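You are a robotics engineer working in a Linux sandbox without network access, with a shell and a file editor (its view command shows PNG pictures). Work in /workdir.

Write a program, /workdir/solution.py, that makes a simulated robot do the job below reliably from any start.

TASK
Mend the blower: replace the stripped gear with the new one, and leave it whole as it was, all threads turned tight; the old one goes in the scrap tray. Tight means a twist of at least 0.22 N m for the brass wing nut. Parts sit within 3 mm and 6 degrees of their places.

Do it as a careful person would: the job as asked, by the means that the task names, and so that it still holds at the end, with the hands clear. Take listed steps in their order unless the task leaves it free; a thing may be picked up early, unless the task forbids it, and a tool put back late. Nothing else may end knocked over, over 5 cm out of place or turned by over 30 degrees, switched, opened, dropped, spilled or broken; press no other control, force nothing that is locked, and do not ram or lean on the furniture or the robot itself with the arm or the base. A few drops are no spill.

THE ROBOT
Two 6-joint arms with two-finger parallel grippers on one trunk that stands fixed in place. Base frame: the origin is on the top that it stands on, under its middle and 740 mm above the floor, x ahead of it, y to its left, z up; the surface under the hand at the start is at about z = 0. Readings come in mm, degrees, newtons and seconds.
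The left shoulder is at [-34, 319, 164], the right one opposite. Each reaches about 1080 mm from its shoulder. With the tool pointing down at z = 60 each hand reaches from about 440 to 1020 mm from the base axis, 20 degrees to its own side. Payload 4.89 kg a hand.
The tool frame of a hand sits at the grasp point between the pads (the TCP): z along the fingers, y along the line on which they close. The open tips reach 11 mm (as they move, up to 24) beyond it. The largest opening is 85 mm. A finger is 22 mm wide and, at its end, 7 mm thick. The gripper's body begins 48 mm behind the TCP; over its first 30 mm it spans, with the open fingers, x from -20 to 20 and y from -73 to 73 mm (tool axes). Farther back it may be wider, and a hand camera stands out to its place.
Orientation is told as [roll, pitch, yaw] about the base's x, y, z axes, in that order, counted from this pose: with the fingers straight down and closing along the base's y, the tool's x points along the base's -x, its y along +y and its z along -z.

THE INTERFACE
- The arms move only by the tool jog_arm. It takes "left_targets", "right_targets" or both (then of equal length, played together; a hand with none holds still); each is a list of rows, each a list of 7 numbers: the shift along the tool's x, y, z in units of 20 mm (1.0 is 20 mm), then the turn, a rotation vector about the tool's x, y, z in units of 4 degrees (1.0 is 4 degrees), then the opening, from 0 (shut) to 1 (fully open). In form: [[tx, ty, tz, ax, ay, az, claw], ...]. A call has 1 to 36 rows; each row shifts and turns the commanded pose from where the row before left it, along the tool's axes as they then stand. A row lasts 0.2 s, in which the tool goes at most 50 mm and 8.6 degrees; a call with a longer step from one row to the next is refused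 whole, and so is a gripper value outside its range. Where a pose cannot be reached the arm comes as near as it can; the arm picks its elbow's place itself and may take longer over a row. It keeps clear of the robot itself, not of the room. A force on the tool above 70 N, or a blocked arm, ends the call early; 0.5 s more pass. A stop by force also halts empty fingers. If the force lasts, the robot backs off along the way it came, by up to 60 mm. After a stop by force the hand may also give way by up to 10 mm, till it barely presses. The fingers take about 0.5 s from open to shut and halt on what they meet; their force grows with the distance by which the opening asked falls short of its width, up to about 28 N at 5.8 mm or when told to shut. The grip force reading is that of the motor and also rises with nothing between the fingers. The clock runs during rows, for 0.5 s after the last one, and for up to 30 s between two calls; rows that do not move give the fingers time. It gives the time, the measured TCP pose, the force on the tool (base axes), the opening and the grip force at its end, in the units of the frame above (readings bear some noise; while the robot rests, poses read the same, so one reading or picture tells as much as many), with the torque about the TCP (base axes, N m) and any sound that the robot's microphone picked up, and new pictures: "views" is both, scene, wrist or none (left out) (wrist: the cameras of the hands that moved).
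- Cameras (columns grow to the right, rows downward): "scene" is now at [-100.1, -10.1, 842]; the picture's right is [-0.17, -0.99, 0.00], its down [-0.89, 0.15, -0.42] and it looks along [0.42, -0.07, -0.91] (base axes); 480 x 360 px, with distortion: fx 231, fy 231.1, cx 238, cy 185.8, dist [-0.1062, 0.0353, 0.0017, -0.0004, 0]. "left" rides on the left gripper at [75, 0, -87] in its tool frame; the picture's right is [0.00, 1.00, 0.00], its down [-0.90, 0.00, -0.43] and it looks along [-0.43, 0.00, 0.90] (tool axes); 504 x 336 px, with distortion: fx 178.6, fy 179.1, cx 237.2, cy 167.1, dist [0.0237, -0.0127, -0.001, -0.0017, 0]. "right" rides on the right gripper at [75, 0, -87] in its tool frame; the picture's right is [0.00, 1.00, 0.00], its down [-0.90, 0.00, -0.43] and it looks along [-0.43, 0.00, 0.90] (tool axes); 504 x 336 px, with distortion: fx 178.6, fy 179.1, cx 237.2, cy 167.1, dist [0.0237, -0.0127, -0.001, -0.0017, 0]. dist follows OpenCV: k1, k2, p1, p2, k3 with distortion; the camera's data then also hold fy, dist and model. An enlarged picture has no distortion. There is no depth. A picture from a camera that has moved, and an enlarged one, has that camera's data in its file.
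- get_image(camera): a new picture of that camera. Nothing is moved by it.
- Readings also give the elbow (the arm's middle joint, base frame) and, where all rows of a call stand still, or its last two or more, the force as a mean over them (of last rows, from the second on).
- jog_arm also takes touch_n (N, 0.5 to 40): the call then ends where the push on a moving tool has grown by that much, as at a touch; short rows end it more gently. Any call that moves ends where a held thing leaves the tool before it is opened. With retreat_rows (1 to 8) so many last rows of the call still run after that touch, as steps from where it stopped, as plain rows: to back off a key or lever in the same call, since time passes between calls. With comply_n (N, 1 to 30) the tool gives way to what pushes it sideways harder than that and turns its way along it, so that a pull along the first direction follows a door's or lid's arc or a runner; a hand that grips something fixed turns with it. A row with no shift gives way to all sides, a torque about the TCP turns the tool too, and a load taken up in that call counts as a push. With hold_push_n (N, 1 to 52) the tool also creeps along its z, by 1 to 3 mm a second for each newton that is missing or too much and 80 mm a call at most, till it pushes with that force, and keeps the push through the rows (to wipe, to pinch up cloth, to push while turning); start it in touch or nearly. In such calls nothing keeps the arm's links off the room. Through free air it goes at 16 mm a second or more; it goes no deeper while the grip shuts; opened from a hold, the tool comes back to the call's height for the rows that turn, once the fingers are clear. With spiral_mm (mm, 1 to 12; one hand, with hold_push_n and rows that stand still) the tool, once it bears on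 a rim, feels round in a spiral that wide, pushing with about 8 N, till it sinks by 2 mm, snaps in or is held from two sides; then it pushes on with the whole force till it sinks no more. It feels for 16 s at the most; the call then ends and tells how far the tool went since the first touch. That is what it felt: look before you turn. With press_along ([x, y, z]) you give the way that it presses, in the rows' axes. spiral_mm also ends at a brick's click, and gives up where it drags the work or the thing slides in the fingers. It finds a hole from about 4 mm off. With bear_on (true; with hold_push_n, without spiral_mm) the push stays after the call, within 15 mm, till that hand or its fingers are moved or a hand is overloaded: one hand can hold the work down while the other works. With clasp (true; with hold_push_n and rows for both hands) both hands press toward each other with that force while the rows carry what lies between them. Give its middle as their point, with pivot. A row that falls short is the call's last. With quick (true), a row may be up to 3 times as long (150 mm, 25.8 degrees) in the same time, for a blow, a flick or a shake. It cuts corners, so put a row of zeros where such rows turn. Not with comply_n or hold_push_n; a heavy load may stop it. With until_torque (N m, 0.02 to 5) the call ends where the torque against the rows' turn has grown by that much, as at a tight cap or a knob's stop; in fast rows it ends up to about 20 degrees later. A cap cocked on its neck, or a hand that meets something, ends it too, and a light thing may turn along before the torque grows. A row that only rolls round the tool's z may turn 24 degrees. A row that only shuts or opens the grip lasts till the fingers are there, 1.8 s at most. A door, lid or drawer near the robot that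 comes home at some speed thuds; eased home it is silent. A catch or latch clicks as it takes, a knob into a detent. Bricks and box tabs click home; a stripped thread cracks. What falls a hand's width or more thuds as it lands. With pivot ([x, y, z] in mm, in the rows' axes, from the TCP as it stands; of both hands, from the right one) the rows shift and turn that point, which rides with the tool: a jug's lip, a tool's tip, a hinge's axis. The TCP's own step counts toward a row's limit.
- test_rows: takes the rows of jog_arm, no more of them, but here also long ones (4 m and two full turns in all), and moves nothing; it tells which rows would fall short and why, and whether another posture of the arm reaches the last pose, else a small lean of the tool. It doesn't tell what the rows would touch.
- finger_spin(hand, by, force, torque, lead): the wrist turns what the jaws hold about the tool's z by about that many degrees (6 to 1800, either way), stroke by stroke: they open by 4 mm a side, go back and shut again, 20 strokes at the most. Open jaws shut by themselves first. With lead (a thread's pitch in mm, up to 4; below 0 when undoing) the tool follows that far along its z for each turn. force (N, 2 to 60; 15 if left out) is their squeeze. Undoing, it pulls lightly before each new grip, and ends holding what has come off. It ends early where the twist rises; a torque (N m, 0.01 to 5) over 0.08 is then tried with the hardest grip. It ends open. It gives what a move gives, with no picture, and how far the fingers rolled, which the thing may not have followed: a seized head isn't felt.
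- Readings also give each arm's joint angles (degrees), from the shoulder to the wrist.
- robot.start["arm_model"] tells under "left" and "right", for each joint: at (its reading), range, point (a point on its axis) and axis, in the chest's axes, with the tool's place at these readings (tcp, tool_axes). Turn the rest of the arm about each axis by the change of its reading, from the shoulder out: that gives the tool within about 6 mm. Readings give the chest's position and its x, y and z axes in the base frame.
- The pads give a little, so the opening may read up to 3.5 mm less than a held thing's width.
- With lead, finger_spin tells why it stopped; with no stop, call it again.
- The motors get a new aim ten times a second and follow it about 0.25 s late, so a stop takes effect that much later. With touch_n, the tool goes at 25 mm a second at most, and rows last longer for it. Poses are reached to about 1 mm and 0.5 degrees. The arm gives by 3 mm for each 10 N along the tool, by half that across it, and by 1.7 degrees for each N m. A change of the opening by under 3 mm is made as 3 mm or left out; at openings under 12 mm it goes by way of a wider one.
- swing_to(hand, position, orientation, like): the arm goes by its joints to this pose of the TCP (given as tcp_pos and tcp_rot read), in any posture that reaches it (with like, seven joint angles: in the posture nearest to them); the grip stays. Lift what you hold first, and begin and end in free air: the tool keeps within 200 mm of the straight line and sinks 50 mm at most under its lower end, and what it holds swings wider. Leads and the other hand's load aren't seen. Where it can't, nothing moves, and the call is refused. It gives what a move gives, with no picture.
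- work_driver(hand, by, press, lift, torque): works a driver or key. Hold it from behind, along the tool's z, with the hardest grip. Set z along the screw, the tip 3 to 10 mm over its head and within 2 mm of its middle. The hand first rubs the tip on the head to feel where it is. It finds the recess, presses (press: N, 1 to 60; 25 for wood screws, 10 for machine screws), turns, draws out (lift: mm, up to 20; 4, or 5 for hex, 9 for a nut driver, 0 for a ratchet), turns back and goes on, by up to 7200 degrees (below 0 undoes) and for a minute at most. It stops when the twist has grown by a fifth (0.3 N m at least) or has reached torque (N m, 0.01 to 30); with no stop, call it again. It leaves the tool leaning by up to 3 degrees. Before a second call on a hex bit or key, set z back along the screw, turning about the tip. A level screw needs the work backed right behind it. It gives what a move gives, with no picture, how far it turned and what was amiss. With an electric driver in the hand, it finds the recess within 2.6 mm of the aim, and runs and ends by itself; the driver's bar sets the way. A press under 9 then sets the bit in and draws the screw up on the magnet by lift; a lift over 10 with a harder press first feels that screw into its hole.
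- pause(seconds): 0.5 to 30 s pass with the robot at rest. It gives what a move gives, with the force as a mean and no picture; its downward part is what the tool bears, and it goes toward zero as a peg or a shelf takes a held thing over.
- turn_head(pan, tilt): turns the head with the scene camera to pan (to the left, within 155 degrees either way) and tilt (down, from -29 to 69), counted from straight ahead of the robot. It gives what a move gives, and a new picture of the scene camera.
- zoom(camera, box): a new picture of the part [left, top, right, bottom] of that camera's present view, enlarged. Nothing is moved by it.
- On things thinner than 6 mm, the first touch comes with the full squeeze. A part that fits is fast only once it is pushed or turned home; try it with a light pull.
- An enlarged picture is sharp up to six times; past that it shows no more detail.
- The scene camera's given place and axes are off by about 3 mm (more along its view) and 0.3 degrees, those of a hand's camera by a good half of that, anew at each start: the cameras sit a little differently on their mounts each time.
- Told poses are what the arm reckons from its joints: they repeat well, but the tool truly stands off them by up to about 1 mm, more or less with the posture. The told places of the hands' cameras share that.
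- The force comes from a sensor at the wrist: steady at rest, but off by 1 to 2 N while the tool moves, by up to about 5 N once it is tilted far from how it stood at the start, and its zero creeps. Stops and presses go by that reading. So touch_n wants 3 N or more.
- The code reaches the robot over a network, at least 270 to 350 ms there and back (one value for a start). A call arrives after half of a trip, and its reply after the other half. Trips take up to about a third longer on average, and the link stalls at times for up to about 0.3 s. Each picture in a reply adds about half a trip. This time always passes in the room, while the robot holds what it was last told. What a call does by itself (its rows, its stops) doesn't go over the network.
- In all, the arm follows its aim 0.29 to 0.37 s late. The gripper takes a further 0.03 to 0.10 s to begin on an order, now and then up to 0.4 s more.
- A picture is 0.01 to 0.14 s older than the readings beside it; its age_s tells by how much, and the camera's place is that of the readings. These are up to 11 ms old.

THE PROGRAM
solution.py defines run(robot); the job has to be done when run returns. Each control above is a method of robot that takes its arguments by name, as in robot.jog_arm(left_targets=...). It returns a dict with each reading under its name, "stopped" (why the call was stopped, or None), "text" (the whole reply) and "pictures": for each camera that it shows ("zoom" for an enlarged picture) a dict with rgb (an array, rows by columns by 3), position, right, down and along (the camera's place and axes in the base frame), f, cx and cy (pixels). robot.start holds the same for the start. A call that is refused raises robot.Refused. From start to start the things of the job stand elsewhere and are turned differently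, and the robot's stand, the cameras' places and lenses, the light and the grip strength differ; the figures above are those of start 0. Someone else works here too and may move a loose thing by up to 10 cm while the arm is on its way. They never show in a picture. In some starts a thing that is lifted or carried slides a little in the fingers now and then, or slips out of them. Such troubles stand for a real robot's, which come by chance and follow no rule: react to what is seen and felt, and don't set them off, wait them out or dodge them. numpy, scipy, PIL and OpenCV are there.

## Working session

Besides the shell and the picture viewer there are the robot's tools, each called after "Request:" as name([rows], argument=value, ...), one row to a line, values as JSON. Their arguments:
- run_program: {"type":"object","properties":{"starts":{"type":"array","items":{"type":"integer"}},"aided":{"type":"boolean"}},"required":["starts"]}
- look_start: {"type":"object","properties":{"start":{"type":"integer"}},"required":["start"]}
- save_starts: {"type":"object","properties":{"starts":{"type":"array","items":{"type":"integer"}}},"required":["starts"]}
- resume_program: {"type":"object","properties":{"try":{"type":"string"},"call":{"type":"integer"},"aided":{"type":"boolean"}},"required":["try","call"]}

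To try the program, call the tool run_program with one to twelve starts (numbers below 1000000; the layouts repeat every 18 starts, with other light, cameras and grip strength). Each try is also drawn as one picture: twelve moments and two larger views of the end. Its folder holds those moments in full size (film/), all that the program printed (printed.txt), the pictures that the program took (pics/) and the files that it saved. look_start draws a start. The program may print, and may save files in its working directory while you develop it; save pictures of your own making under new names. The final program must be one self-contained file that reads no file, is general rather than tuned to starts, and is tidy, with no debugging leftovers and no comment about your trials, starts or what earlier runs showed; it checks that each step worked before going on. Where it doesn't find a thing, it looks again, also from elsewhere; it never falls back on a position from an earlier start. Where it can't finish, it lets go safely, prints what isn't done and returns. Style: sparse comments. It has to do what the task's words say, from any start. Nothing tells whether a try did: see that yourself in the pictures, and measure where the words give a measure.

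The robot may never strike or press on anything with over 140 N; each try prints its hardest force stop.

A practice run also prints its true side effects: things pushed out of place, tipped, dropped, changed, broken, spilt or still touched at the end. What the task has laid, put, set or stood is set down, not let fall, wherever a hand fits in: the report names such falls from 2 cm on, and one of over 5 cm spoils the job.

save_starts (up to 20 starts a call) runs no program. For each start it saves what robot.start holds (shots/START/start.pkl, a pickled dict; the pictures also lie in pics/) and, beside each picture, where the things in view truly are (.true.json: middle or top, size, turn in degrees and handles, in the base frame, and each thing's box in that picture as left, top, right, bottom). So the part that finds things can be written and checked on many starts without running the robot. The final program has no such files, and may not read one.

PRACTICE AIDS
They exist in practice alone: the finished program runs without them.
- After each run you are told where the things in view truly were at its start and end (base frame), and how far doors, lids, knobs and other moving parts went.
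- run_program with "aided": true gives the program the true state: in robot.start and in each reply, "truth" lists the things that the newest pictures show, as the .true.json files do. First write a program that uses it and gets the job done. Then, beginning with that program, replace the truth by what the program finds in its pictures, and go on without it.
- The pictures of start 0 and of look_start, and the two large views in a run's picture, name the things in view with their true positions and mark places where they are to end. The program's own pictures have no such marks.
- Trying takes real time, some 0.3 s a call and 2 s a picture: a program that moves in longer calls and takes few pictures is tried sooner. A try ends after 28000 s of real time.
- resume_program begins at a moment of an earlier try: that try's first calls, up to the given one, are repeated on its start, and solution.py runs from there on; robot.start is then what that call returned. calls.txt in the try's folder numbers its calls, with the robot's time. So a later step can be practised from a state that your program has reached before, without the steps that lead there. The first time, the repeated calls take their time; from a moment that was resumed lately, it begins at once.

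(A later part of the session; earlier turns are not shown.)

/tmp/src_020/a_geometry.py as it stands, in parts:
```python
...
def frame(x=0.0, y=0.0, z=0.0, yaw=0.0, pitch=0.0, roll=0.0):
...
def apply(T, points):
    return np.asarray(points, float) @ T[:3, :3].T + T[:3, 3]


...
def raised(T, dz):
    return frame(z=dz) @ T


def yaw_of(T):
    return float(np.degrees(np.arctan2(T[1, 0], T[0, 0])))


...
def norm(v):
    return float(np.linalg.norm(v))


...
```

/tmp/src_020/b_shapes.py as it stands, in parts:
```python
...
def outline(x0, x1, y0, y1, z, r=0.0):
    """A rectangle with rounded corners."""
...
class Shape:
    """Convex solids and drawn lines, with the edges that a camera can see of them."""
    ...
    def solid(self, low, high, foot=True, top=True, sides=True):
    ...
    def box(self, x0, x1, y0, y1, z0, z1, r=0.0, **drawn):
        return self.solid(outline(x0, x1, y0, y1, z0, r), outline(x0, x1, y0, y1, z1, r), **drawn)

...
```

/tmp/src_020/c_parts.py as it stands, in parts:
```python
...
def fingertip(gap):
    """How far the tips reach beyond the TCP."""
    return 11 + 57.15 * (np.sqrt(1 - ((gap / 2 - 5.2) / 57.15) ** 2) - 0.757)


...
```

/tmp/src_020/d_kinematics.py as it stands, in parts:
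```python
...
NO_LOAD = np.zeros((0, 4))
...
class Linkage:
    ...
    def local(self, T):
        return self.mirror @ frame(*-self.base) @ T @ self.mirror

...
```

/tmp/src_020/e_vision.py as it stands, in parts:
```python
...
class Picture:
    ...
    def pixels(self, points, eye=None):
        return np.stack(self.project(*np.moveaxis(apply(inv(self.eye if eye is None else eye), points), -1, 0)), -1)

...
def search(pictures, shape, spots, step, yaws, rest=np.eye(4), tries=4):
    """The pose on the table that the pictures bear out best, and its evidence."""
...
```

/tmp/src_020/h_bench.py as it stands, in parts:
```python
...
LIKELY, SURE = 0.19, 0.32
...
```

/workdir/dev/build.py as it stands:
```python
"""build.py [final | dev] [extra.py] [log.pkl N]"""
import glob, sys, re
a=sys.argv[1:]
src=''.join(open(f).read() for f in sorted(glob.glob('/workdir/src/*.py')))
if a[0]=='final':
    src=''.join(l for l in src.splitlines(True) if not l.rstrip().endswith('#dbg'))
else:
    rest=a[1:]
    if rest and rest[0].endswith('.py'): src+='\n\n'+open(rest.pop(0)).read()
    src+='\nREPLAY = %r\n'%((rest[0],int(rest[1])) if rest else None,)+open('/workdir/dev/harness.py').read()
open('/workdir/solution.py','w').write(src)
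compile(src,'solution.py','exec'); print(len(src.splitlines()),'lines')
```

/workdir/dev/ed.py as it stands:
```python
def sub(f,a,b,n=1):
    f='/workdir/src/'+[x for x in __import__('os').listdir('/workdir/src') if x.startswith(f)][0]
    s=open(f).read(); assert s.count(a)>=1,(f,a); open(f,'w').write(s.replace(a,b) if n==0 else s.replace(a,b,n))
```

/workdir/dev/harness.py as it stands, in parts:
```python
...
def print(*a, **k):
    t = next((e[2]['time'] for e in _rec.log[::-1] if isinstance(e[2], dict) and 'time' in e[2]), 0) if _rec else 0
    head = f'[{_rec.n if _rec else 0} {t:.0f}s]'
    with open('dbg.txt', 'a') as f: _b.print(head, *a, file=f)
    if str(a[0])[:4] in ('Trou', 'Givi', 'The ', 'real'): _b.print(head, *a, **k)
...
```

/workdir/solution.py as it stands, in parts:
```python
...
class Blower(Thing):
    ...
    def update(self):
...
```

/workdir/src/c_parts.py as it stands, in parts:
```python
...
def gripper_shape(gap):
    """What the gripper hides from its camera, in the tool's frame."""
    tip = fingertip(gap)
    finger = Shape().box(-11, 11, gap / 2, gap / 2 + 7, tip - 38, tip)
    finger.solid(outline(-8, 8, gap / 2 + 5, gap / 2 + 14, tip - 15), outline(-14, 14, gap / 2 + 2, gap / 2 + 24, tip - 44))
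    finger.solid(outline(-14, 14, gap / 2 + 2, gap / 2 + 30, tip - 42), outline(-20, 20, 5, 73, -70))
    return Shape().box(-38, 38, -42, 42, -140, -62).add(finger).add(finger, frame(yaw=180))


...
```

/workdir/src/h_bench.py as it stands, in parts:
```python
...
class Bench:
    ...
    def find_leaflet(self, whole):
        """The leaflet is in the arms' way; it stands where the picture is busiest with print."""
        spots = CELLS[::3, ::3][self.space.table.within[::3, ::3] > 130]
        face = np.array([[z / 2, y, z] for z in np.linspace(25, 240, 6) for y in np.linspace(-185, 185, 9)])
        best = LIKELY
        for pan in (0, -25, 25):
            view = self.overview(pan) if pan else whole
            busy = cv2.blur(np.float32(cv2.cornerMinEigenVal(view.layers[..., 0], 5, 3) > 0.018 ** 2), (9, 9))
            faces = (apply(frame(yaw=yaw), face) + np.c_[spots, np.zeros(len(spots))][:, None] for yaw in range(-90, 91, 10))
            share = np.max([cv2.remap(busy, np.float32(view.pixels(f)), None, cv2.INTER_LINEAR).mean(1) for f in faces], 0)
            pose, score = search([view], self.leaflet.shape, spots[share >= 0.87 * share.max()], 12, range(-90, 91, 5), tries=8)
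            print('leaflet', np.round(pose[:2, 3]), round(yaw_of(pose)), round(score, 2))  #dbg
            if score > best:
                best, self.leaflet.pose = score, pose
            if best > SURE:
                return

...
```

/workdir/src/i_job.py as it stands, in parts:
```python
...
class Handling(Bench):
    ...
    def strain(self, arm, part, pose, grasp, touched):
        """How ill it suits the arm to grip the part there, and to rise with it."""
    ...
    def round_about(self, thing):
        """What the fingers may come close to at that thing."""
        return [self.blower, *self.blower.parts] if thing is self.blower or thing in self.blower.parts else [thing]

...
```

```bash
cd /workdir; cat src/e_wtable.py src/g_space.py; python -c "import pyflakes; print(pyflakes.__version__)"
```

```text
# ---------------------------------------------------------------- the table

CELL = 4.0
CELLS = np.stack(np.meshgrid(np.arange(-260, 900, CELL), np.arange(-860, 860, CELL), indexing='ij'), -1)
MIDDLE = (np.abs(CELLS[..., 0] - 250) < 180) & (np.abs(CELLS[..., 1]) < 480)


def disc(radius):
    return cv2.getStructuringElement(cv2.MORPH_ELLIPSE, (2 * int(radius / CELL) + 1,) * 2)


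def cell_of(points):
    index = np.round((np.asarray(points)[..., :2] - CELLS[0, 0]) / CELL).astype(int)
    return tuple(np.moveaxis(np.clip(index, 0, np.array(CELLS.shape[:2]) - 1), -1, 0))


def tints(picture, z):
    """The picture laid over the table's cells, as masks for the colours that matter."""
    pixels = picture.pixels(np.dstack([CELLS, np.full(CELLS.shape[:2], z)]))
    rgb = cv2.remap(cv2.GaussianBlur(picture.rgb.astype(np.float32), (0, 0), 0.7), pixels.astype(np.float32), None,
                    cv2.INTER_LINEAR)
    seen = picture.shows(pixels, 1)
    red, green, blue = np.log(cv2.GaussianBlur(rgb, (0, 0), 0.8) + 3).transpose(2, 0, 1)
    # Sun and shade change the warmth of a colour, but hardly its leaning to green.
    warmth, greenness = red - blue, green - 0.52 * red - 0.48 * blue
    usual = seen & MIDDLE if np.sum(seen & MIDDLE) > 500 else seen
    shade = np.percentile(warmth[usual], 25)
    greenness -= np.median(greenness[usual])
    warmer, bluer, redder = (layer - cv2.GaussianBlur(layer, (0, 0), 10) for layer in (warmth, blue, red - green))
    glare = (rgb.max(2) > 240) & (green - blue > 0.02)
    return {'seen': seen,
            'table': seen & ((cv2.GaussianBlur(greenness, (0, 0), 1.3) > -0.02) & (warmth > -0.2) | glare),
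            'green': seen & (greenness > 0.012) & (red - green < shade / 2 - 0.11) & (warmth > -0.22),
            'red': seen & (greenness < -0.18) & (warmth > 0.2),
            'brown': seen & (greenness > -0.13) & (warmer > 0.07) & (redder > 0.05) & (bluer < -0.02),
            'gold': seen & (greenness > -0.07) & (warmth > shade + 0.1) & (warmer > 0.12) & (bluer < -0.08)}


def patches(mask, least):
    """The cells of each patch with at least that area (mm2), the largest first."""
    count, labels, stats, _ = cv2.connectedComponentsWithStats(cv2.morphologyEx(np.uint8(mask), cv2.MORPH_CLOSE, disc(8)))
    areas = stats[:, cv2.CC_STAT_AREA] * CELL ** 2
    return [labels == k for k in sorted(range(1, count), key=lambda k: -areas[k]) if areas[k] >= least]


class Table:
    """How far inside the table's edges each cell lies, and how far from anything that isn't bare table."""

    def __init__(self, picture, balls):
        masks = tints(picture, 0)
        top = patches(cv2.morphologyEx(np.uint8(masks['table'] | masks['red']), cv2.MORPH_OPEN, disc(26)), 0)[0]
        for hole in patches(~top, 0):
            top |= hole & (hole.sum() * CELL ** 2 < 30000)
        eye, hidden = picture.eye[:3, 3], np.uint8(~masks['seen'])
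        for *centre, radius in balls[balls[:, 2] < 450]:
            grown = eye[2] / (eye[2] - centre[2])
            cv2.circle(hidden, [int(k) for k in cell_of(eye + (centre - eye) * grown)[::-1]],
                       int(radius * grown / CELL), 1, -1)
        votes = np.where(top, 1, np.where(hidden, -0.02, -0.3))[::3, ::3]
        middle, size, turn = cv2.minAreaRect(np.float32(CELLS[top]))
        box = np.r_[middle, np.divide(size, 2), 10 * turn]
        for soft in (60, 15):
            box = minimize(lambda b: -np.sum(votes * np.tanh(self.depth(CELLS[::3, ::3], b) / soft)), box).x
        self.box = box  #dbg
        self.within = self.depth(CELLS, box)
        self.bare = np.minimum(self.within, cv2.distanceTransform(np.uint8(top), cv2.DIST_L2, 5) * CELL)

    @staticmethod
    def depth(cells, box):
        """How far inside the box (middle, half sizes, turn in tenths of a degree) the cells lie."""
        return np.min(box[2:4] - np.abs((cells - box[:2]) @ frame(yaw=box[4] / 10)[:2, :2]), axis=-1)

    def room(self, balls):
        """Beyond the table's edges, things may stand as high as the leaflet."""
        aside = self.within[cell_of(balls)] - balls[:, 3] + 20
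        return float(np.maximum(aside, balls[:, 2] - balls[:, 3] - 275).min())


# ---------------------------------------------------------------- keeping clear

class Space:
    """Finds poses and ways that keep an arm clear of the robot and of the things on the table."""

    def __init__(self, arms, things):
        self.arms, self.things, self.table = arms, things, None
        self.parked = {}

    def other(self, arm):
        return self.arms[arm is self.arms[0]]

    def note_parked(self, arm):
        self.parked[arm] = np.vstack([arm.links(arm.polar(arm.at)), arm.foot, carried(arm.at, HAND),
                                      carried(arm.at, finger_balls(85))])

    def rooms(self, arm, polar, gap, load, skipped=None, touched=()):
        """What is left of the margins: five on the robot, one for each thing, and the table's last."""
        rooms = np.full(len(self.things) + 6, 1000.0)
        links, T = arm.links(polar), arm.pose(polar)
        hand, fingers, load = (carried(T, balls) for balls in (HAND, finger_balls(gap), load))
        body, own = np.vstack([links, hand, fingers, load]), np.vstack([links[:10], arm.foot])
        floor = min((balls[:, 2] - balls[:, 3]).min() for balls in (links, hand))
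        rooms[:5] = (10 * arm.slack(polar),
                     min(room_between(hand, own) - 32, room_between(links[-7:], arm.foot) - 32, floor - 5),
                     room_between(np.vstack([fingers, load]), own) - 20,
                     room_between(body, MAST) - 15, room_between(body, self.parked[self.other(arm)]) - 25)
        for k, thing in enumerate(self.things, 5):
            if thing.pose is None or thing is skipped:
                continue
            distances = thing.distances(body)
            rooms[k] = distances[:len(links)].min() - 15
            if thing not in touched:
                rooms[k] = min(rooms[k], distances.min() - 5)
            elif distances[len(links):][:len(hand)].min() < 0:
                rooms[k] = -1
        if self.table:
            rooms[-1] = self.table.room(np.vstack([links[-5:], hand, fingers, load]))
        return rooms

    def swings(self, arm, swing, skipped):
        """Whether the shoulder, which lies low, can get round to that swing."""
        balls = arm.sweep(arm.swing, swing)
        gaps = [thing.distances(balls) for thing in self.things if thing.pose is not None and thing is not skipped]
        return all(gap.min() >= min(15, gap[0] - 1) for gap in gaps)

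    def strain(self, arm, T, gap, load=NO_LOAD, skipped=None, touched=()):
        """How ill the pose suits the arm; infinite where it can't be taken."""
        polar = arm.polar(T)
        if arm.slack(polar) < 0 or not self.swings(arm, polar[0], skipped):
            return np.inf
        rooms = self.rooms(arm, polar, gap, load, skipped, touched)
        if rooms[:-1].min() < 0:
            return np.inf
        stretched = arm.slack(polar + [0, 25, 0, 0, 0, 0]) < 0
        return np.clip(30 - rooms, 0, 60).sum() / 2 + 40 * stretched + (polar[5] / 45) ** 2

    def vantage(self, arm, point, height, roll=0.0):
        """A pose at that height from which the hand's camera sees the point, or None."""
        best, found = np.inf, None
        for spot in sorted(grid(point, 200, 50), key=lambda s: norm(s - point[:2])):
            polar = arm.polar(frame(*spot, height) @ FLIP)
            for turned in (0, 30, -30, 60, -60):
                cost = norm(spot - point[:2]) / 2 + abs(turned) / 2
                if cost < best:
                    T = arm.pose([*polar[:5], roll + turned])
                    cost += self.strain(arm, T, arm.gap if arm.held else 85, arm.load, arm.held)
                    cost += 3 * max(0, -self.table.room(carried(T, HAND))) if self.table else 0
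                    if cost < best and self.passable(arm, arm.at, T, arm.state):
                        best, found = cost, T
        return found

    @staticmethod
    def ways(arm, start, goal):
        def lifted(polar, z, out=None):
            polar = np.array([polar[0], out or polar[1], max(polar[2], z + TOOL - arm.base[2]), *polar[3:]])
            while arm.slack(polar) < 0 and polar[1] > 400:
                polar[1] -= 20
            return polar

        yield [start, goal]
        for z in (130, 180, 240, 330, 430):
            yield [start, lifted(start, z), lifted(goal, z), goal]
        for z, out in [*itertools.product((130, 240, 330, 430), (420, 600, 320)), (560, 250), (685, 100)]:
            rise = min(z, 330)
            yield [start, lifted(start, rise), lifted(start, z, out), lifted(goal, z, out), lifted(goal, rise), goal]
        for z, (first, last) in itertools.product((180, 240, 330, 430), ((0, 0.7), (0.3, 1), (0.3, 0.7))):
            yield [start, *(lifted(start + (goal - start) * share, z) for share in (first, last)), goal]

    def routes(self, arm, start, goal, state):
        """Ways between polar places that keep clear, those with ample room first."""
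        first, last = self.rooms(arm, start, *state), self.rooms(arm, goal, *state)
        least = np.minimum(0, np.minimum(first, last) - 1)
        ample = np.r_[[4] * 5, [22] * len(self.things), 0]
        narrow = []
        for way in self.ways(arm, start, goal) if last[0] >= 0 else ():
            places, run = [start], [0.0]
            for a, b in zip(way, way[1:]):
                length = norm((b - a) * [np.radians(max(a[1], b[1]) + 100), 1, 1, 3, 3, 1.5])
                count = int(np.ceil(length / 20))
                places += [a + (b - a) * (k + 1) / count for k in range(count)]
                run += [run[-1] + length * (k + 1) / count for k in range(count)]
            lack = 0.0
            for place, gone in zip(places, run):
                rooms = self.rooms(arm, place, *state)
                if np.any(rooms[:-1] < least[:-1]):
                    break
                wanted = np.minimum(ample, np.minimum(first + 0.3 * gone, last + 0.3 * (run[-1] - gone)))
                lack = max(lack, (wanted - rooms)[:-1].max(), (wanted[-1] - rooms[-1] - 20) / 4)
            else:
                if lack < 3:
                    yield way
                else:
                    narrow.append((lack + run[-1] / 300, way))
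        yield from (way for _, way in sorted(narrow, key=lambda item: item[0]))

    def passable(self, arm, start, goal, state):
        return next(self.routes(arm, arm.polar(start), arm.polar(goal), state), None) is not None

    def go(self, arm, goal, pace=30.0):
        """Move to the pose along a clear way; tells whether there is one."""
        for way in itertools.islice(self.routes(arm, arm.polar(arm.at), arm.polar(goal), arm.state), 6):
            if arm.can(way):
                print('  go', arm.name, np.round(goal[:3, 3]), np.round(way[-1]), len(way), round(max(w[2] for w in way) - 78))  #dbg
                arm.follow(way, pace)
                return True
            print('  refused way', [np.round(w) for w in way])  #dbg
        return False

    def park(self, arm):
        start = arm.polar(arm.at)
        for swing in (arm.PARK[0], (arm.PARK[0] + start[0]) / 2, start[0]):
            goal = np.r_[swing, arm.PARK[1:]]
            if norm(goal - start) < 12 or self.go(arm, arm.pose(goal), pace=45):
                return self.note_parked(arm)
        raise Stuck(f'no clear way to park the {arm.name} arm')

    def free_spots(self, arm, part, shared):
        """Places on the table to lay the part's middle, the roomiest first. Shared ones suit both arms."""
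        cells = CELLS[::5, ::5].reshape(-1, 2)
        points = np.c_[cells, np.full(len(cells), 10.0), np.zeros(len(cells))]
        free = [thing.distances(points) for thing in self.things if thing.pose is not None and thing is not part]
        free = np.min([*free, self.table.bare[cell_of(cells)] - 15], axis=0) - part.radius
        score = np.minimum(free, 75) - 0.04 * np.linalg.norm(cells - arm.at[:2, 3], axis=1)
        for one in self.arms:
            away = np.linalg.norm(cells - one.base[:2], axis=1)
            score -= np.maximum(0, np.maximum(480 - away, away - 780)) * (0.6 if one is arm or shared else 0.05)
            score -= 0.4 * np.maximum(0, 330 - away)
        score -= 0.5 * np.maximum(0, 220 - cells[:, 0])
        score[free < min(10, 70 - part.radius)] = -np.inf
        while score.max() > -np.inf:
            spot = cells[score.argmax()]
            yield spot
            score[np.linalg.norm(cells - spot, axis=1) < 50] = -np.infTraceback (most recent call last):
  File "<string>", line 1, in <module>
    import pyflakes; print(pyflakes.__version__)
    ^^^^^^^^^^^^^^^
ModuleNotFoundError: No module named 'pyflakes'
```

```bash
cd /workdir; cat > dev/lint.py <<'E'
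import ast, collections, sys
src=open('/workdir/solution.py').read(); t=ast.parse(src)
loads=collections.Counter(); stores=collections.defaultdict(list)
for n in ast.walk(t):
    if isinstance(n,ast.Name): (loads.update([n.id]) if isinstance(n.ctx,ast.Load) else None)
    if isinstance(n,ast.Attribute): (loads.update([n.attr]) if isinstance(n.ctx,ast.Load) else stores[n.attr].append(n.lineno))
for n in ast.walk(t):
    if isinstance(n,(ast.FunctionDef,ast.ClassDef)) and not loads[n.name] and not n.name.startswith('__'): print('unused def',n.name)
    if isinstance(n,(ast.Import,ast.ImportFrom)):
        for a in n.names:
            if not loads[a.asname or a.name]: print('unused import',a.name)
for a,l in stores.items():
    if not loads[a]: print('unused attr',a,l)
for n in t.body:
    if isinstance(n,ast.Assign):
        for x in ast.walk(n):
            if isinstance(x,ast.Name) and isinstance(x.ctx,ast.Store) and not loads[x.id]: print('unused const',x.id)
for f in ast.walk(t):
    if isinstance(f,ast.FunctionDef):
        L={x.id for x in ast.walk(f) if isinstance(x,ast.Name) and isinstance(x.ctx,ast.Load)}
        S={x.id for x in ast.walk(f) if isinstance(x,ast.Name) and isinstance(x.ctx,ast.Store)}|{a.arg for a in f.args.args+f.args.kwonlyargs}
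        if S-L-{'_','self'}: print('unused local',f.name,S-L-{'_','self'})
print('longest line',max(map(len,src.splitlines())), 'over 125:',sum(len(l)>125 for l in src.splitlines()))
print([l.strip() for l in src.splitlines() if 'print(' in l or 'open(' in l])
E
python dev/build.py final; python dev/lint.py; awk 'length>122{print FILENAME":"FNR": "length": "$0}' solution.py
```

```text
2034 lines
longest line 131 over 125: 7
["print(f'Trouble: {trouble}.')", "print('The blower is mended.')", 'print(f\'Giving up, as {trouble}. Not done: {", ".join(step[0] for step in steps)}.\')', "print(f'The hands are not parked, as {trouble}.')"]
solution.py:181: 125:             levels = (planes[:, 3] - spots @ planes[:, :2].T) / np.where(under, planes[:, 2], np.maximum(planes[:, 2], 1e-6))
solution.py:188: 126:         return max([-points[:, 2].min(), *((planes[:, 3] - points @ planes[:, :3].T).min(1).max() for planes in self.solids)])
solution.py:192: 129:         return np.vstack([np.linspace(e[:3], e[3:6], int(norm(e[3:6] - e[:3]) / apart) + 1, endpoint=False) for e in self.edges])
solution.py:293: 124:     finger.solid(outline(-8, 8, gap / 2 + 5, gap / 2 + 14, tip - 15), outline(-14, 14, gap / 2 + 2, gap / 2 + 24, tip - 44))
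solution.py:334: 123:         self.lies = [rest, *(raised(T, -apply(T, self.shape.corners)[:, 2].min()) for T in (frame(roll=r) for r in rolls))]
solution.py:527: 123:             x, y = x * radial + 2 * p1 * x * y + p2 * (r2 + 2 * x * x), y * radial + p1 * (r2 + 2 * y * y) + 2 * p2 * x * y
solution.py:1177: 125:             faces = (apply(frame(yaw=yaw), face) + np.c_[spots, np.zeros(len(spots))][:, None] for yaw in range(-90, 91, 10))
solution.py:1178: 123:             share = np.max([cv2.remap(busy, np.float32(view.pixels(f)), None, cv2.INTER_LINEAR).mean(1) for f in faces], 0)
solution.py:1179: 128:             pose, score = search([view], self.leaflet.shape, spots[share >= 0.87 * share.max()], 12, range(-90, 91, 5), tries=8)
solution.py:1192: 125:         for arm in [self.arm] if self.held else sorted(self.arms, key=lambda arm: (not arm.calibrated, arm is not self.arm)):
solution.py:1309: 131:         return max(((pose, score * np.exp(-misfit ** 2)) for (pose, score), misfit in zip(found, misfits)), key=lambda one: one[1])
solution.py:1369: 131:             self.blower.parts[part] = frame(*part.seat[:2, 3], local[2, 3] if part is self.nut else part.seat[2, 3], yaw_of(local))
solution.py:1547: 128:         strains = [self.space.strain(arm, T, self.nut.opening, NO_LOAD, self.nut, self.round_about(self.blower)) for T in poses]
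solution.py:1741: 125:         turned = [(awkward, frame(yaw=yaw) @ slant) for awkward, slant in zip(AWKWARD, SLANTED) for yaw in range(0, 360, 10)]
solution.py:1755: 127:                     cost += max(self.space.strain(arm, T, width + spare, NO_LOAD, part, self.things) for T in (tool, over)) / 3
```

```bash
cd /workdir; python - <<'E'
import sys; sys.path.insert(0,'/workdir/dev')
from ed import sub
sub('b_', '''            levels = (planes[:, 3] - spots @ planes[:, :2].T) / np.where(under, planes[:, 2], np.maximum(planes[:, 2], 1e-6))
''','''            upward = np.where(under, planes[:, 2], np.maximum(planes[:, 2], 1e-6))
            levels = (planes[:, 3] - spots @ planes[:, :2].T) / upward
''')
sub('b_', '''        return max([-points[:, 2].min(), *((planes[:, 3] - points @ planes[:, :3].T).min(1).max() for planes in self.solids)])
''','''        depths = [(planes[:, 3] - points @ planes[:, :3].T).min(1).max() for planes in self.solids]
        return max([-points[:, 2].min(), *depths])
''')
sub('b_', '''        return np.vstack([np.linspace(e[:3], e[3:6], int(norm(e[3:6] - e[:3]) / apart) + 1, endpoint=False) for e in self.edges])
''','''        return np.vstack([np.linspace(a, b, int(norm(b - a) / apart) + 1, endpoint=False)
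                          for a, b in zip(self.edges[:, :3], self.edges[:, 3:6])])
''')
sub('c_', '''    finger.solid(outline(-8, 8, gap / 2 + 5, gap / 2 + 14, tip - 15), outline(-14, 14, gap / 2 + 2, gap / 2 + 24, tip - 44))
    finger.solid(outline(-14, 14, gap / 2 + 2, gap / 2 + 30, tip - 42), outline(-20, 20, 5, 73, -70))
''','''    finger.solid(outline(-8, 8, y + 5, y + 14, tip - 15), outline(-14, 14, y + 2, y + 24, tip - 44))
    finger.solid(outline(-14, 14, y + 2, y + 30, tip - 42), outline(-20, 20, 5, 73, -70))
''')
sub('c_', '''    tip = fingertip(gap)
    finger = Shape().box(-11, 11, gap / 2, gap / 2 + 7, tip - 38, tip)
''','''    y, tip = gap / 2, fingertip(gap)
    finger = Shape().box(-11, 11, y, y + 7, tip - 38, tip)
''')
sub('c_', '''        self.lies = [rest, *(raised(T, -apply(T, self.shape.corners)[:, 2].min()) for T in (frame(roll=r) for r in rolls))]
''','''        rolled = [frame(roll=roll) for roll in rolls]
        self.lies = [rest, *(raised(T, -apply(T, self.shape.corners)[:, 2].min()) for T in rolled)]
''')
sub('e_v', '''            x, y = x * radial + 2 * p1 * x * y + p2 * (r2 + 2 * x * x), y * radial + p1 * (r2 + 2 * y * y) + 2 * p2 * x * y
''','''            x, y = (x * radial + 2 * p1 * x * y + p2 * (r2 + 2 * x * x),
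                    y * radial + 2 * p2 * x * y + p1 * (r2 + 2 * y * y))
''')
sub('h_', '''            faces = (apply(frame(yaw=yaw), face) + np.c_[spots, np.zeros(len(spots))][:, None] for yaw in range(-90, 91, 10))
            share = np.max([cv2.remap(busy, np.float32(view.pixels(f)), None, cv2.INTER_LINEAR).mean(1) for f in faces], 0)
            pose, score = search([view], self.leaflet.shape, spots[share >= 0.87 * share.max()], 12, range(-90, 91, 5), tries=8)
''','''            faces = (np.float32(view.pixels(apply(frame(yaw=yaw), face) + shifts)) for yaw in range(-90, 91, 10))
            share = np.max([cv2.remap(busy, pixels, None, cv2.INTER_LINEAR).mean(1) for pixels in faces], 0)
            busiest = spots[share >= 0.87 * share.max()]
            pose, score = search([view], self.leaflet.shape, busiest, 12, range(-90, 91, 5), tries=8)
''')
sub('h_', '''        best = LIKELY
        for pan in (0, -25, 25):
''','''        best, shifts = LIKELY, np.c_[spots, np.zeros(len(spots))][:, None]
        for pan in (0, -25, 25):
''')
sub('h_', '''        for arm in [self.arm] if self.held else sorted(self.arms, key=lambda arm: (not arm.calibrated, arm is not self.arm)):
''','''        arms = sorted(self.arms, key=lambda arm: (not arm.calibrated, arm is not self.arm))
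        for arm in [self.arm] if self.held else arms:
''')
sub('h_', '''        return max(((pose, score * np.exp(-misfit ** 2)) for (pose, score), misfit in zip(found, misfits)), key=lambda one: one[1])
''','''        found = [(pose, score * np.exp(-misfit ** 2)) for (pose, score), misfit in zip(found, misfits)]
        return max(found, key=lambda one: one[1])
''')
sub('h_', '''            self.blower.parts[part] = frame(*part.seat[:2, 3], local[2, 3] if part is self.nut else part.seat[2, 3], yaw_of(local))
''','''            height = (local if part is self.nut else part.seat)[2, 3]
            self.blower.parts[part] = frame(*part.seat[:2, 3], height, yaw_of(local))
''')
sub('i_', '''        strains = [self.space.strain(arm, T, self.nut.opening, NO_LOAD, self.nut, self.round_about(self.blower)) for T in poses]
''','''        touched = self.round_about(self.blower)
        strains = [self.space.strain(arm, T, self.nut.opening, NO_LOAD, self.nut, touched) for T in poses]
''')
sub('i_', '''        turned = [(awkward, frame(yaw=yaw) @ slant) for awkward, slant in zip(AWKWARD, SLANTED) for yaw in range(0, 360, 10)]
''','''        turned = [(awkward, frame(yaw=yaw) @ slant)
                  for awkward, slant in zip(AWKWARD, SLANTED) for yaw in range(0, 360, 10)]
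''')
sub('i_', '''                    cost += max(self.space.strain(arm, T, width + spare, NO_LOAD, part, self.things) for T in (tool, over)) / 3
''','''                    cost += max(self.space.strain(arm, T, width + spare, NO_LOAD, part, self.things)
                                for T in (tool, over)) / 3
''')
E
python dev/build.py final; python dev/lint.py; python dev/build.py dev
```

```text
2046 lines
longest line 122 over 125: 0
["print(f'Trouble: {trouble}.')", "print('The blower is mended.')", 'print(f\'Giving up, as {trouble}. Not done: {", ".join(step[0] for step in steps)}.\')', "print(f'The hands are not parked, as {trouble}.')"]
2126 lines
```

Request:
run_program(starts=[234,235,236,237,238,239,240,241,242,243,244,245])

```text
start 234: the program ran to its end; ended at 697 s after 292 calls; force stops 0; side effects: none; picture: runs/023_start234/film.png
truly, at the start (base frame, mm): blower housing middle [225.0, -198.0, 58.0], turned -84.0 degrees; new gear middle [290.0, -424.0, 13.0], turned -108.0 degrees; crank wheel middle [226.0, -274.0, 97.0], turned -84.0 degrees; gear cover middle [222.0, -237.0, 92.0], turned -84.0 degrees; hand crank middle [230.0, -317.0, 153.0], turned -84.0 degrees; brass wing nut middle [221.0, -217.0, 113.0], turned -84.0 degrees; scrap tray top [327.0, 320.0, 4.0], turned -90.0 degrees; leaflet middle [598.0, -369.0, 133.0], turned -86.0 degrees
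truly, at the end (base frame, mm): blower housing middle [225.0, -198.0, 58.0], turned -84.0 degrees; crank wheel middle [226.0, -274.0, 97.0], turned -84.0 degrees; gear cover middle [222.0, -236.0, 92.0], turned -84.0 degrees; hand crank middle [230.0, -316.0, 153.0], turned -84.0 degrees; brass wing nut middle [220.0, -217.0, 112.0], turned -106.0 degrees; stripped gear middle [327.0, 298.0, 17.0], turned 10.0 degrees; scrap tray top [327.0, 320.0, 4.0], turned -90.0 degrees
[290 690s] The blower is mended.
[292 697s] real 1204 cpu 32

start 235: the program ran to its end; ended at 984 s after 418 calls; force stops 0; side effects: none; picture: runs/023_start235/film.png
truly, at the start (base frame, mm): blower housing middle [307.0, -86.0, 58.0], turned -46.0 degrees; new gear middle [419.0, -315.0, 13.0], turned -43.0 degrees; crank wheel middle [355.0, -145.0, 97.0], turned -46.0 degrees; gear cover middle [329.0, -118.0, 92.0], turned -46.0 degrees; hand crank middle [385.0, -176.0, 153.0], turned -46.0 degrees; brass wing nut middle [315.0, -103.0, 113.0], turned -46.0 degrees; scrap tray top [108.0, 77.0, 4.0], turned -48.0 degrees; leaflet middle [581.0, -25.0, 133.0], turned -41.0 degrees
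truly, at the end (base frame, mm): blower housing middle [307.0, -86.0, 58.0], turned -46.0 degrees; crank wheel middle [355.0, -145.0, 97.0], turned -46.0 degrees; gear cover middle [329.0, -118.0, 92.0], turned -46.0 degrees; hand crank middle [385.0, -176.0, 153.0], turned -46.0 degrees; brass wing nut middle [315.0, -103.0, 112.0], turned -80.0 degrees; stripped gear middle [94.0, 94.0, 17.0], turned -108.0 degrees; scrap tray top [108.0, 77.0, 4.0], turned -48.0 degrees
[166 388s] Trouble: the new gear does not go on.
[196 461s] Trouble: the new gear has slipped out.
[268 620s] Trouble: the wing nut is not where it was.
[416 977s] The blower is mended.
[418 984s] real 1647 cpu 90

start 236: the program ran to its end; ended at 716 s after 308 calls; force stops 0; side effects: none; picture: runs/023_start236/film.png
truly, at the start (base frame, mm): blower housing middle [378.0, 157.0, 58.0], turned -143.0 degrees; new gear middle [259.0, -270.0, 13.0], turned -100.0 degrees; crank wheel middle [313.0, 117.0, 97.0], turned -143.0 degrees; gear cover middle [343.0, 140.0, 92.0], turned -143.0 degrees; hand crank middle [278.0, 92.0, 153.0], turned -143.0 degrees; brass wing nut middle [359.0, 152.0, 113.0], turned -143.0 degrees; scrap tray top [327.0, 420.0, 4.0], turned -90.0 degrees; scrap tray middle [327.0, 420.0, 12.0], turned -90.0 degrees
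truly, at the end (base frame, mm): blower housing middle [378.0, 157.0, 58.0], turned -143.0 degrees; crank wheel middle [313.0, 117.0, 97.0], turned -143.0 degrees; gear cover middle [342.0, 140.0, 92.0], turned -144.0 degrees; hand crank middle [278.0, 92.0, 153.0], turned -143.0 degrees; brass wing nut middle [359.0, 152.0, 112.0], turned 178.0 degrees; stripped gear middle [327.0, 397.0, 17.0], turned -110.0 degrees; scrap tray top [327.0, 420.0, 4.0], turned -90.0 degrees
[306 710s] The blower is mended.
[308 716s] real 1208 cpu 37

start 237: the program ran to its end; ended at 695 s after 308 calls; force stops 0; side effects: none; picture: runs/023_start237/film.png
truly, at the start (base frame, mm): blower housing middle [179.0, 20.0, 58.0], turned -87.0 degrees; new gear middle [226.0, -452.0, 13.0], turned -96.0 degrees; gear cover middle [175.0, -18.0, 92.0], turned -87.0 degrees; hand crank middle [179.0, -99.0, 153.0], turned -87.0 degrees; brass wing nut middle [174.0, 2.0, 113.0], turned -87.0 degrees; scrap tray top [227.0, 320.0, 4.0], turned -90.0 degrees; leaflet middle [437.0, -381.0, 133.0], turned -93.0 degrees; scrap tray middle [227.0, 320.0, 12.0], turned -90.0 degrees
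truly, at the end (base frame, mm): blower housing middle [179.0, 20.0, 58.0], turned -87.0 degrees; crank wheel middle [177.0, -55.0, 97.0], turned -87.0 degrees; gear cover middle [175.0, -18.0, 92.0], turned -87.0 degrees; hand crank middle [179.0, -98.0, 153.0], turned -87.0 degrees; brass wing nut middle [174.0, 2.0, 112.0], turned -109.0 degrees; stripped gear middle [226.0, 296.0, 17.0], turned -110.0 degrees; scrap tray top [227.0, 320.0, 4.0], turned -90.0 degrees
[306 689s] The blower is mended.
[308 694s] real 1167 cpu 35

start 238: the program ran to its end; ended at 845 s after 348 calls; force stops 0; side effects: none; picture: runs/023_start238/film.png
truly, at the start (base frame, mm): blower housing middle [328.0, 147.0, 58.0], turned -144.0 degrees; new gear middle [214.0, -368.0, 13.0], turned -89.0 degrees; crank wheel middle [263.0, 108.0, 97.0], turned -144.0 degrees; gear cover middle [293.0, 130.0, 92.0], turned -144.0 degrees; hand crank middle [228.0, 83.0, 153.0], turned -144.0 degrees; brass wing nut middle [310.0, 142.0, 113.0], turned -144.0 degrees; scrap tray top [327.0, 420.0, 4.0], turned -90.0 degrees; leaflet middle [645.0, -163.0, 133.0], turned -94.0 degrees; scrap tray middle [327.0, 420.0, 12.0], turned -90.0 degrees
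truly, at the end (base frame, mm): blower housing middle [328.0, 147.0, 58.0], turned -144.0 degrees; new gear middle [310.0, 142.0, 67.0], turned 96.0 degrees; crank wheel middle [263.0, 108.0, 97.0], turned -144.0 degrees; gear cover middle [294.0, 130.0, 92.0], turned -144.0 degrees; hand crank middle [229.0, 83.0, 153.0], turned -144.0 degrees; brass wing nut middle [310.0, 142.0, 112.0], turned -7.0 degrees; stripped gear middle [328.0, 420.0, 17.0], turned -110.0 degrees; scrap tray top [327.0, 420.0, 4.0], turned -90.0 degrees
[150 368s] Trouble: the new gear has slid in the fingers.
[346 839s] The blower is mended.
[348 845s] real 1449 cpu 62

start 239: the program ran to its end; ended at 729 s after 310 calls; force stops 0; side effects: none; picture: runs/023_start239/film.png
truly, at the start (base frame, mm): blower housing middle [207.0, 125.0, 58.0], turned -67.0 degrees; new gear middle [272.0, -359.0, 13.0], turned -93.0 degrees; gear cover middle [216.0, 87.0, 92.0], turned -67.0 degrees; hand crank middle [248.0, 13.0, 153.0], turned -67.0 degrees; brass wing nut middle [208.0, 105.0, 113.0], turned -67.0 degrees; scrap tray top [277.0, 370.0, 4.0], turned -90.0 degrees; scrap tray middle [277.0, 370.0, 12.0], turned -90.0 degrees; leaflet middle [575.0, -353.0, 133.0], turned -94.0 degrees
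truly, at the end (base frame, mm): blower housing middle [207.0, 125.0, 58.0], turned -67.0 degrees; crank wheel middle [230.0, 53.0, 97.0], turned -67.0 degrees; gear cover middle [215.0, 88.0, 92.0], turned -67.0 degrees; hand crank middle [247.0, 13.0, 153.0], turned -67.0 degrees; brass wing nut middle [208.0, 106.0, 112.0], turned -99.0 degrees; stripped gear middle [277.0, 392.0, 17.0], turned -110.0 degrees; scrap tray top [277.0, 370.0, 4.0], turned -90.0 degrees
[308 723s] The blower is mended.
[310 728s] real 1275 cpu 36

start 240: the program ran to its end; ended at 758 s after 328 calls; force stops 0; side effects: none; picture: runs/023_start240/film.png
truly, at the start (base frame, mm): blower housing middle [483.0, 159.0, 58.0], turned -150.0 degrees; new gear middle [166.0, -286.0, 13.0], turned -100.0 degrees; crank wheel middle [414.0, 127.0, 97.0], turned -150.0 degrees; gear cover middle [447.0, 146.0, 92.0], turned -150.0 degrees; hand crank middle [377.0, 106.0, 153.0], turned -150.0 degrees; brass wing nut middle [464.0, 155.0, 113.0], turned -150.0 degrees; scrap tray top [327.0, 420.0, 4.0], turned -90.0 degrees; scrap tray middle [327.0, 420.0, 12.0], turned -90.0 degrees; leaflet middle [630.0, -259.0, 133.0], turned -92.0 degrees
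truly, at the end (base frame, mm): blower housing middle [483.0, 159.0, 58.0], turned -150.0 degrees; crank wheel middle [414.0, 127.0, 97.0], turned -150.0 degrees; gear cover middle [447.0, 146.0, 92.0], turned -150.0 degrees; hand crank middle [377.0, 105.0, 153.0], turned -150.0 degrees; brass wing nut middle [464.0, 155.0, 112.0], turned -7.0 degrees; stripped gear middle [326.0, 398.0, 17.0], turned 170.0 degrees; scrap tray top [327.0, 420.0, 4.0], turned -90.0 degrees
[326 752s] The blower is mended.
[328 758s] real 1347 cpu 47

start 241: the program ran to its end; ended at 741 s after 318 calls; force stops 0; side effects: none; picture: runs/023_start241/film.png
truly, at the start (base frame, mm): blower housing middle [197.0, -184.0, 58.0], turned -77.0 degrees; new gear middle [265.0, -528.0, 13.0], turned -92.0 degrees; crank wheel middle [207.0, -259.0, 97.0], turned -77.0 degrees; gear cover middle [199.0, -222.0, 92.0], turned -77.0 degrees; hand crank middle [217.0, -301.0, 153.0], turned -77.0 degrees; brass wing nut middle [194.0, -203.0, 113.0], turned -77.0 degrees; scrap tray top [177.0, 270.0, 4.0], turned -90.0 degrees; leaflet middle [500.0, -444.0, 133.0], turned -98.0 degrees
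truly, at the end (base frame, mm): blower housing middle [197.0, -184.0, 58.0], turned -77.0 degrees; crank wheel middle [207.0, -259.0, 97.0], turned -77.0 degrees; gear cover middle [199.0, -223.0, 92.0], turned -77.0 degrees; hand crank middle [217.0, -301.0, 153.0], turned -77.0 degrees; brass wing nut middle [194.0, -203.0, 112.0], turned -100.0 degrees; stripped gear middle [178.0, 269.0, 17.0], turned -110.0 degrees; scrap tray top [177.0, 270.0, 4.0], turned -90.0 degrees
[316 734s] The blower is mended.
[318 741s] real 1250 cpu 37

start 242: the program ran to its end; ended at 724 s after 309 calls; force stops 0; side effects: none; picture: runs/023_start242/film.png
truly, at the start (base frame, mm): blower housing middle [350.0, 173.0, 58.0], turned -110.0 degrees; new gear middle [360.0, -306.0, 13.0], turned -92.0 degrees; crank wheel middle [317.0, 104.0, 97.0], turned -110.0 degrees; gear cover middle [330.0, 140.0, 92.0], turned -110.0 degrees; hand crank middle [303.0, 64.0, 153.0], turned -110.0 degrees; brass wing nut middle [337.0, 158.0, 113.0], turned -110.0 degrees; scrap tray top [277.0, 470.0, 4.0], turned -90.0 degrees; leaflet middle [632.0, -206.0, 133.0], turned -90.0 degrees
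truly, at the end (base frame, mm): blower housing middle [350.0, 173.0, 58.0], turned -110.0 degrees; crank wheel middle [318.0, 104.0, 97.0], turned -111.0 degrees; gear cover middle [330.0, 139.0, 92.0], turned -110.0 degrees; hand crank middle [302.0, 64.0, 153.0], turned -111.0 degrees; brass wing nut middle [337.0, 158.0, 112.0], turned -131.0 degrees; stripped gear middle [277.0, 447.0, 17.0], turned -70.0 degrees; scrap tray top [277.0, 470.0, 4.0], turned -90.0 degrees
[307 718s] The blower is mended.
[309 724s] real 1286 cpu 36

start 243: the program ran to its end; ended at 739 s after 309 calls; force stops 0; side effects: none; picture: runs/023_start243/film.png
truly, at the start (base frame, mm): blower housing middle [320.0, -241.0, 58.0], turned -135.0 degrees; new gear middle [202.0, -371.0, 13.0], turned -96.0 degrees; crank wheel middle [262.0, -290.0, 97.0], turned -135.0 degrees; gear cover middle [289.0, -263.0, 92.0], turned -135.0 degrees; hand crank middle [232.0, -321.0, 153.0], turned -135.0 degrees; brass wing nut middle [303.0, -249.0, 113.0], turned -135.0 degrees; scrap tray top [277.0, 270.0, 4.0], turned -90.0 degrees
truly, at the end (base frame, mm): blower housing middle [320.0, -241.0, 58.0], turned -135.0 degrees; new gear middle [303.0, -249.0, 67.0], turned -68.0 degrees; crank wheel middle [262.0, -290.0, 97.0], turned -137.0 degrees; gear cover middle [288.0, -264.0, 92.0], turned -134.0 degrees; hand crank middle [231.0, -320.0, 153.0], turned -137.0 degrees; brass wing nut middle [302.0, -249.0, 112.0], turned -157.0 degrees; stripped gear middle [276.0, 292.0, 17.0], turned -110.0 degrees; scrap tray top [277.0, 270.0, 4.0], turned -90.0 degrees
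[137 343s] Trouble: the new gear is not where it was.
[307 732s] The blower is mended.
[309 738s] real 1220 cpu 39

start 244: the program ran to its end; ended at 712 s after 313 calls; force stops 0; side effects: none; picture: runs/023_start244/film.png
truly, at the start (base frame, mm): blower housing middle [223.0, 28.0, 58.0], turned -87.0 degrees; new gear middle [262.0, -504.0, 13.0], turned -90.0 degrees; gear cover middle [219.0, -11.0, 92.0], turned -87.0 degrees; hand crank middle [223.0, -91.0, 153.0], turned -87.0 degrees; brass wing nut middle [217.0, 9.0, 113.0], turned -87.0 degrees; scrap tray top [177.0, 270.0, 4.0], turned -90.0 degrees; leaflet middle [441.0, -450.0, 133.0], turned -92.0 degrees
truly, at the end (base frame, mm): blower housing middle [223.0, 28.0, 58.0], turned -87.0 degrees; crank wheel middle [221.0, -48.0, 97.0], turned -87.0 degrees; gear cover middle [219.0, -10.0, 92.0], turned -87.0 degrees; hand crank middle [224.0, -91.0, 153.0], turned -87.0 degrees; brass wing nut middle [217.0, 9.0, 112.0], turned -109.0 degrees; stripped gear middle [179.0, 248.0, 17.0], turned -110.0 degrees; scrap tray top [177.0, 270.0, 4.0], turned -90.0 degrees
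[311 706s] The blower is mended.
[313 711s] real 1221 cpu 39

start 245: the program ran to its end; ended at 723 s after 306 calls; force stops 0; side effects: none; picture: runs/023_start245/film.png
truly, at the start (base frame, mm): blower housing middle [262.0, -263.0, 58.0], turned -107.0 degrees; new gear middle [304.0, -390.0, 13.0], turned -70.0 degrees; crank wheel middle [233.0, -334.0, 97.0], turned -107.0 degrees; gear cover middle [244.0, -298.0, 92.0], turned -107.0 degrees; hand crank middle [221.0, -375.0, 153.0], turned -107.0 degrees; brass wing nut middle [250.0, -279.0, 113.0], turned -107.0 degrees; scrap tray top [204.0, 21.0, 4.0], turned -106.0 degrees; leaflet middle [593.0, -47.0, 133.0], turned -34.0 degrees; scrap tray middle [204.0, 21.0, 12.0], turned -106.0 degrees
truly, at the end (base frame, mm): blower housing middle [262.0, -263.0, 58.0], turned -107.0 degrees; new gear middle [250.0, -279.0, 67.0], turned 13.0 degrees; crank wheel middle [233.0, -334.0, 97.0], turned -107.0 degrees; gear cover middle [245.0, -298.0, 92.0], turned -107.0 degrees; hand crank middle [220.0, -375.0, 153.0], turned -107.0 degrees; brass wing nut middle [250.0, -279.0, 112.0], turned -132.0 degrees; stripped gear middle [210.0, 43.0, 17.0], turned -47.0 degrees; scrap tray top [204.0, 21.0, 4.0], turned -106.0 degrees
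[304 716s] The blower is mended.
[306 723s] real 1225 cpu 32
```

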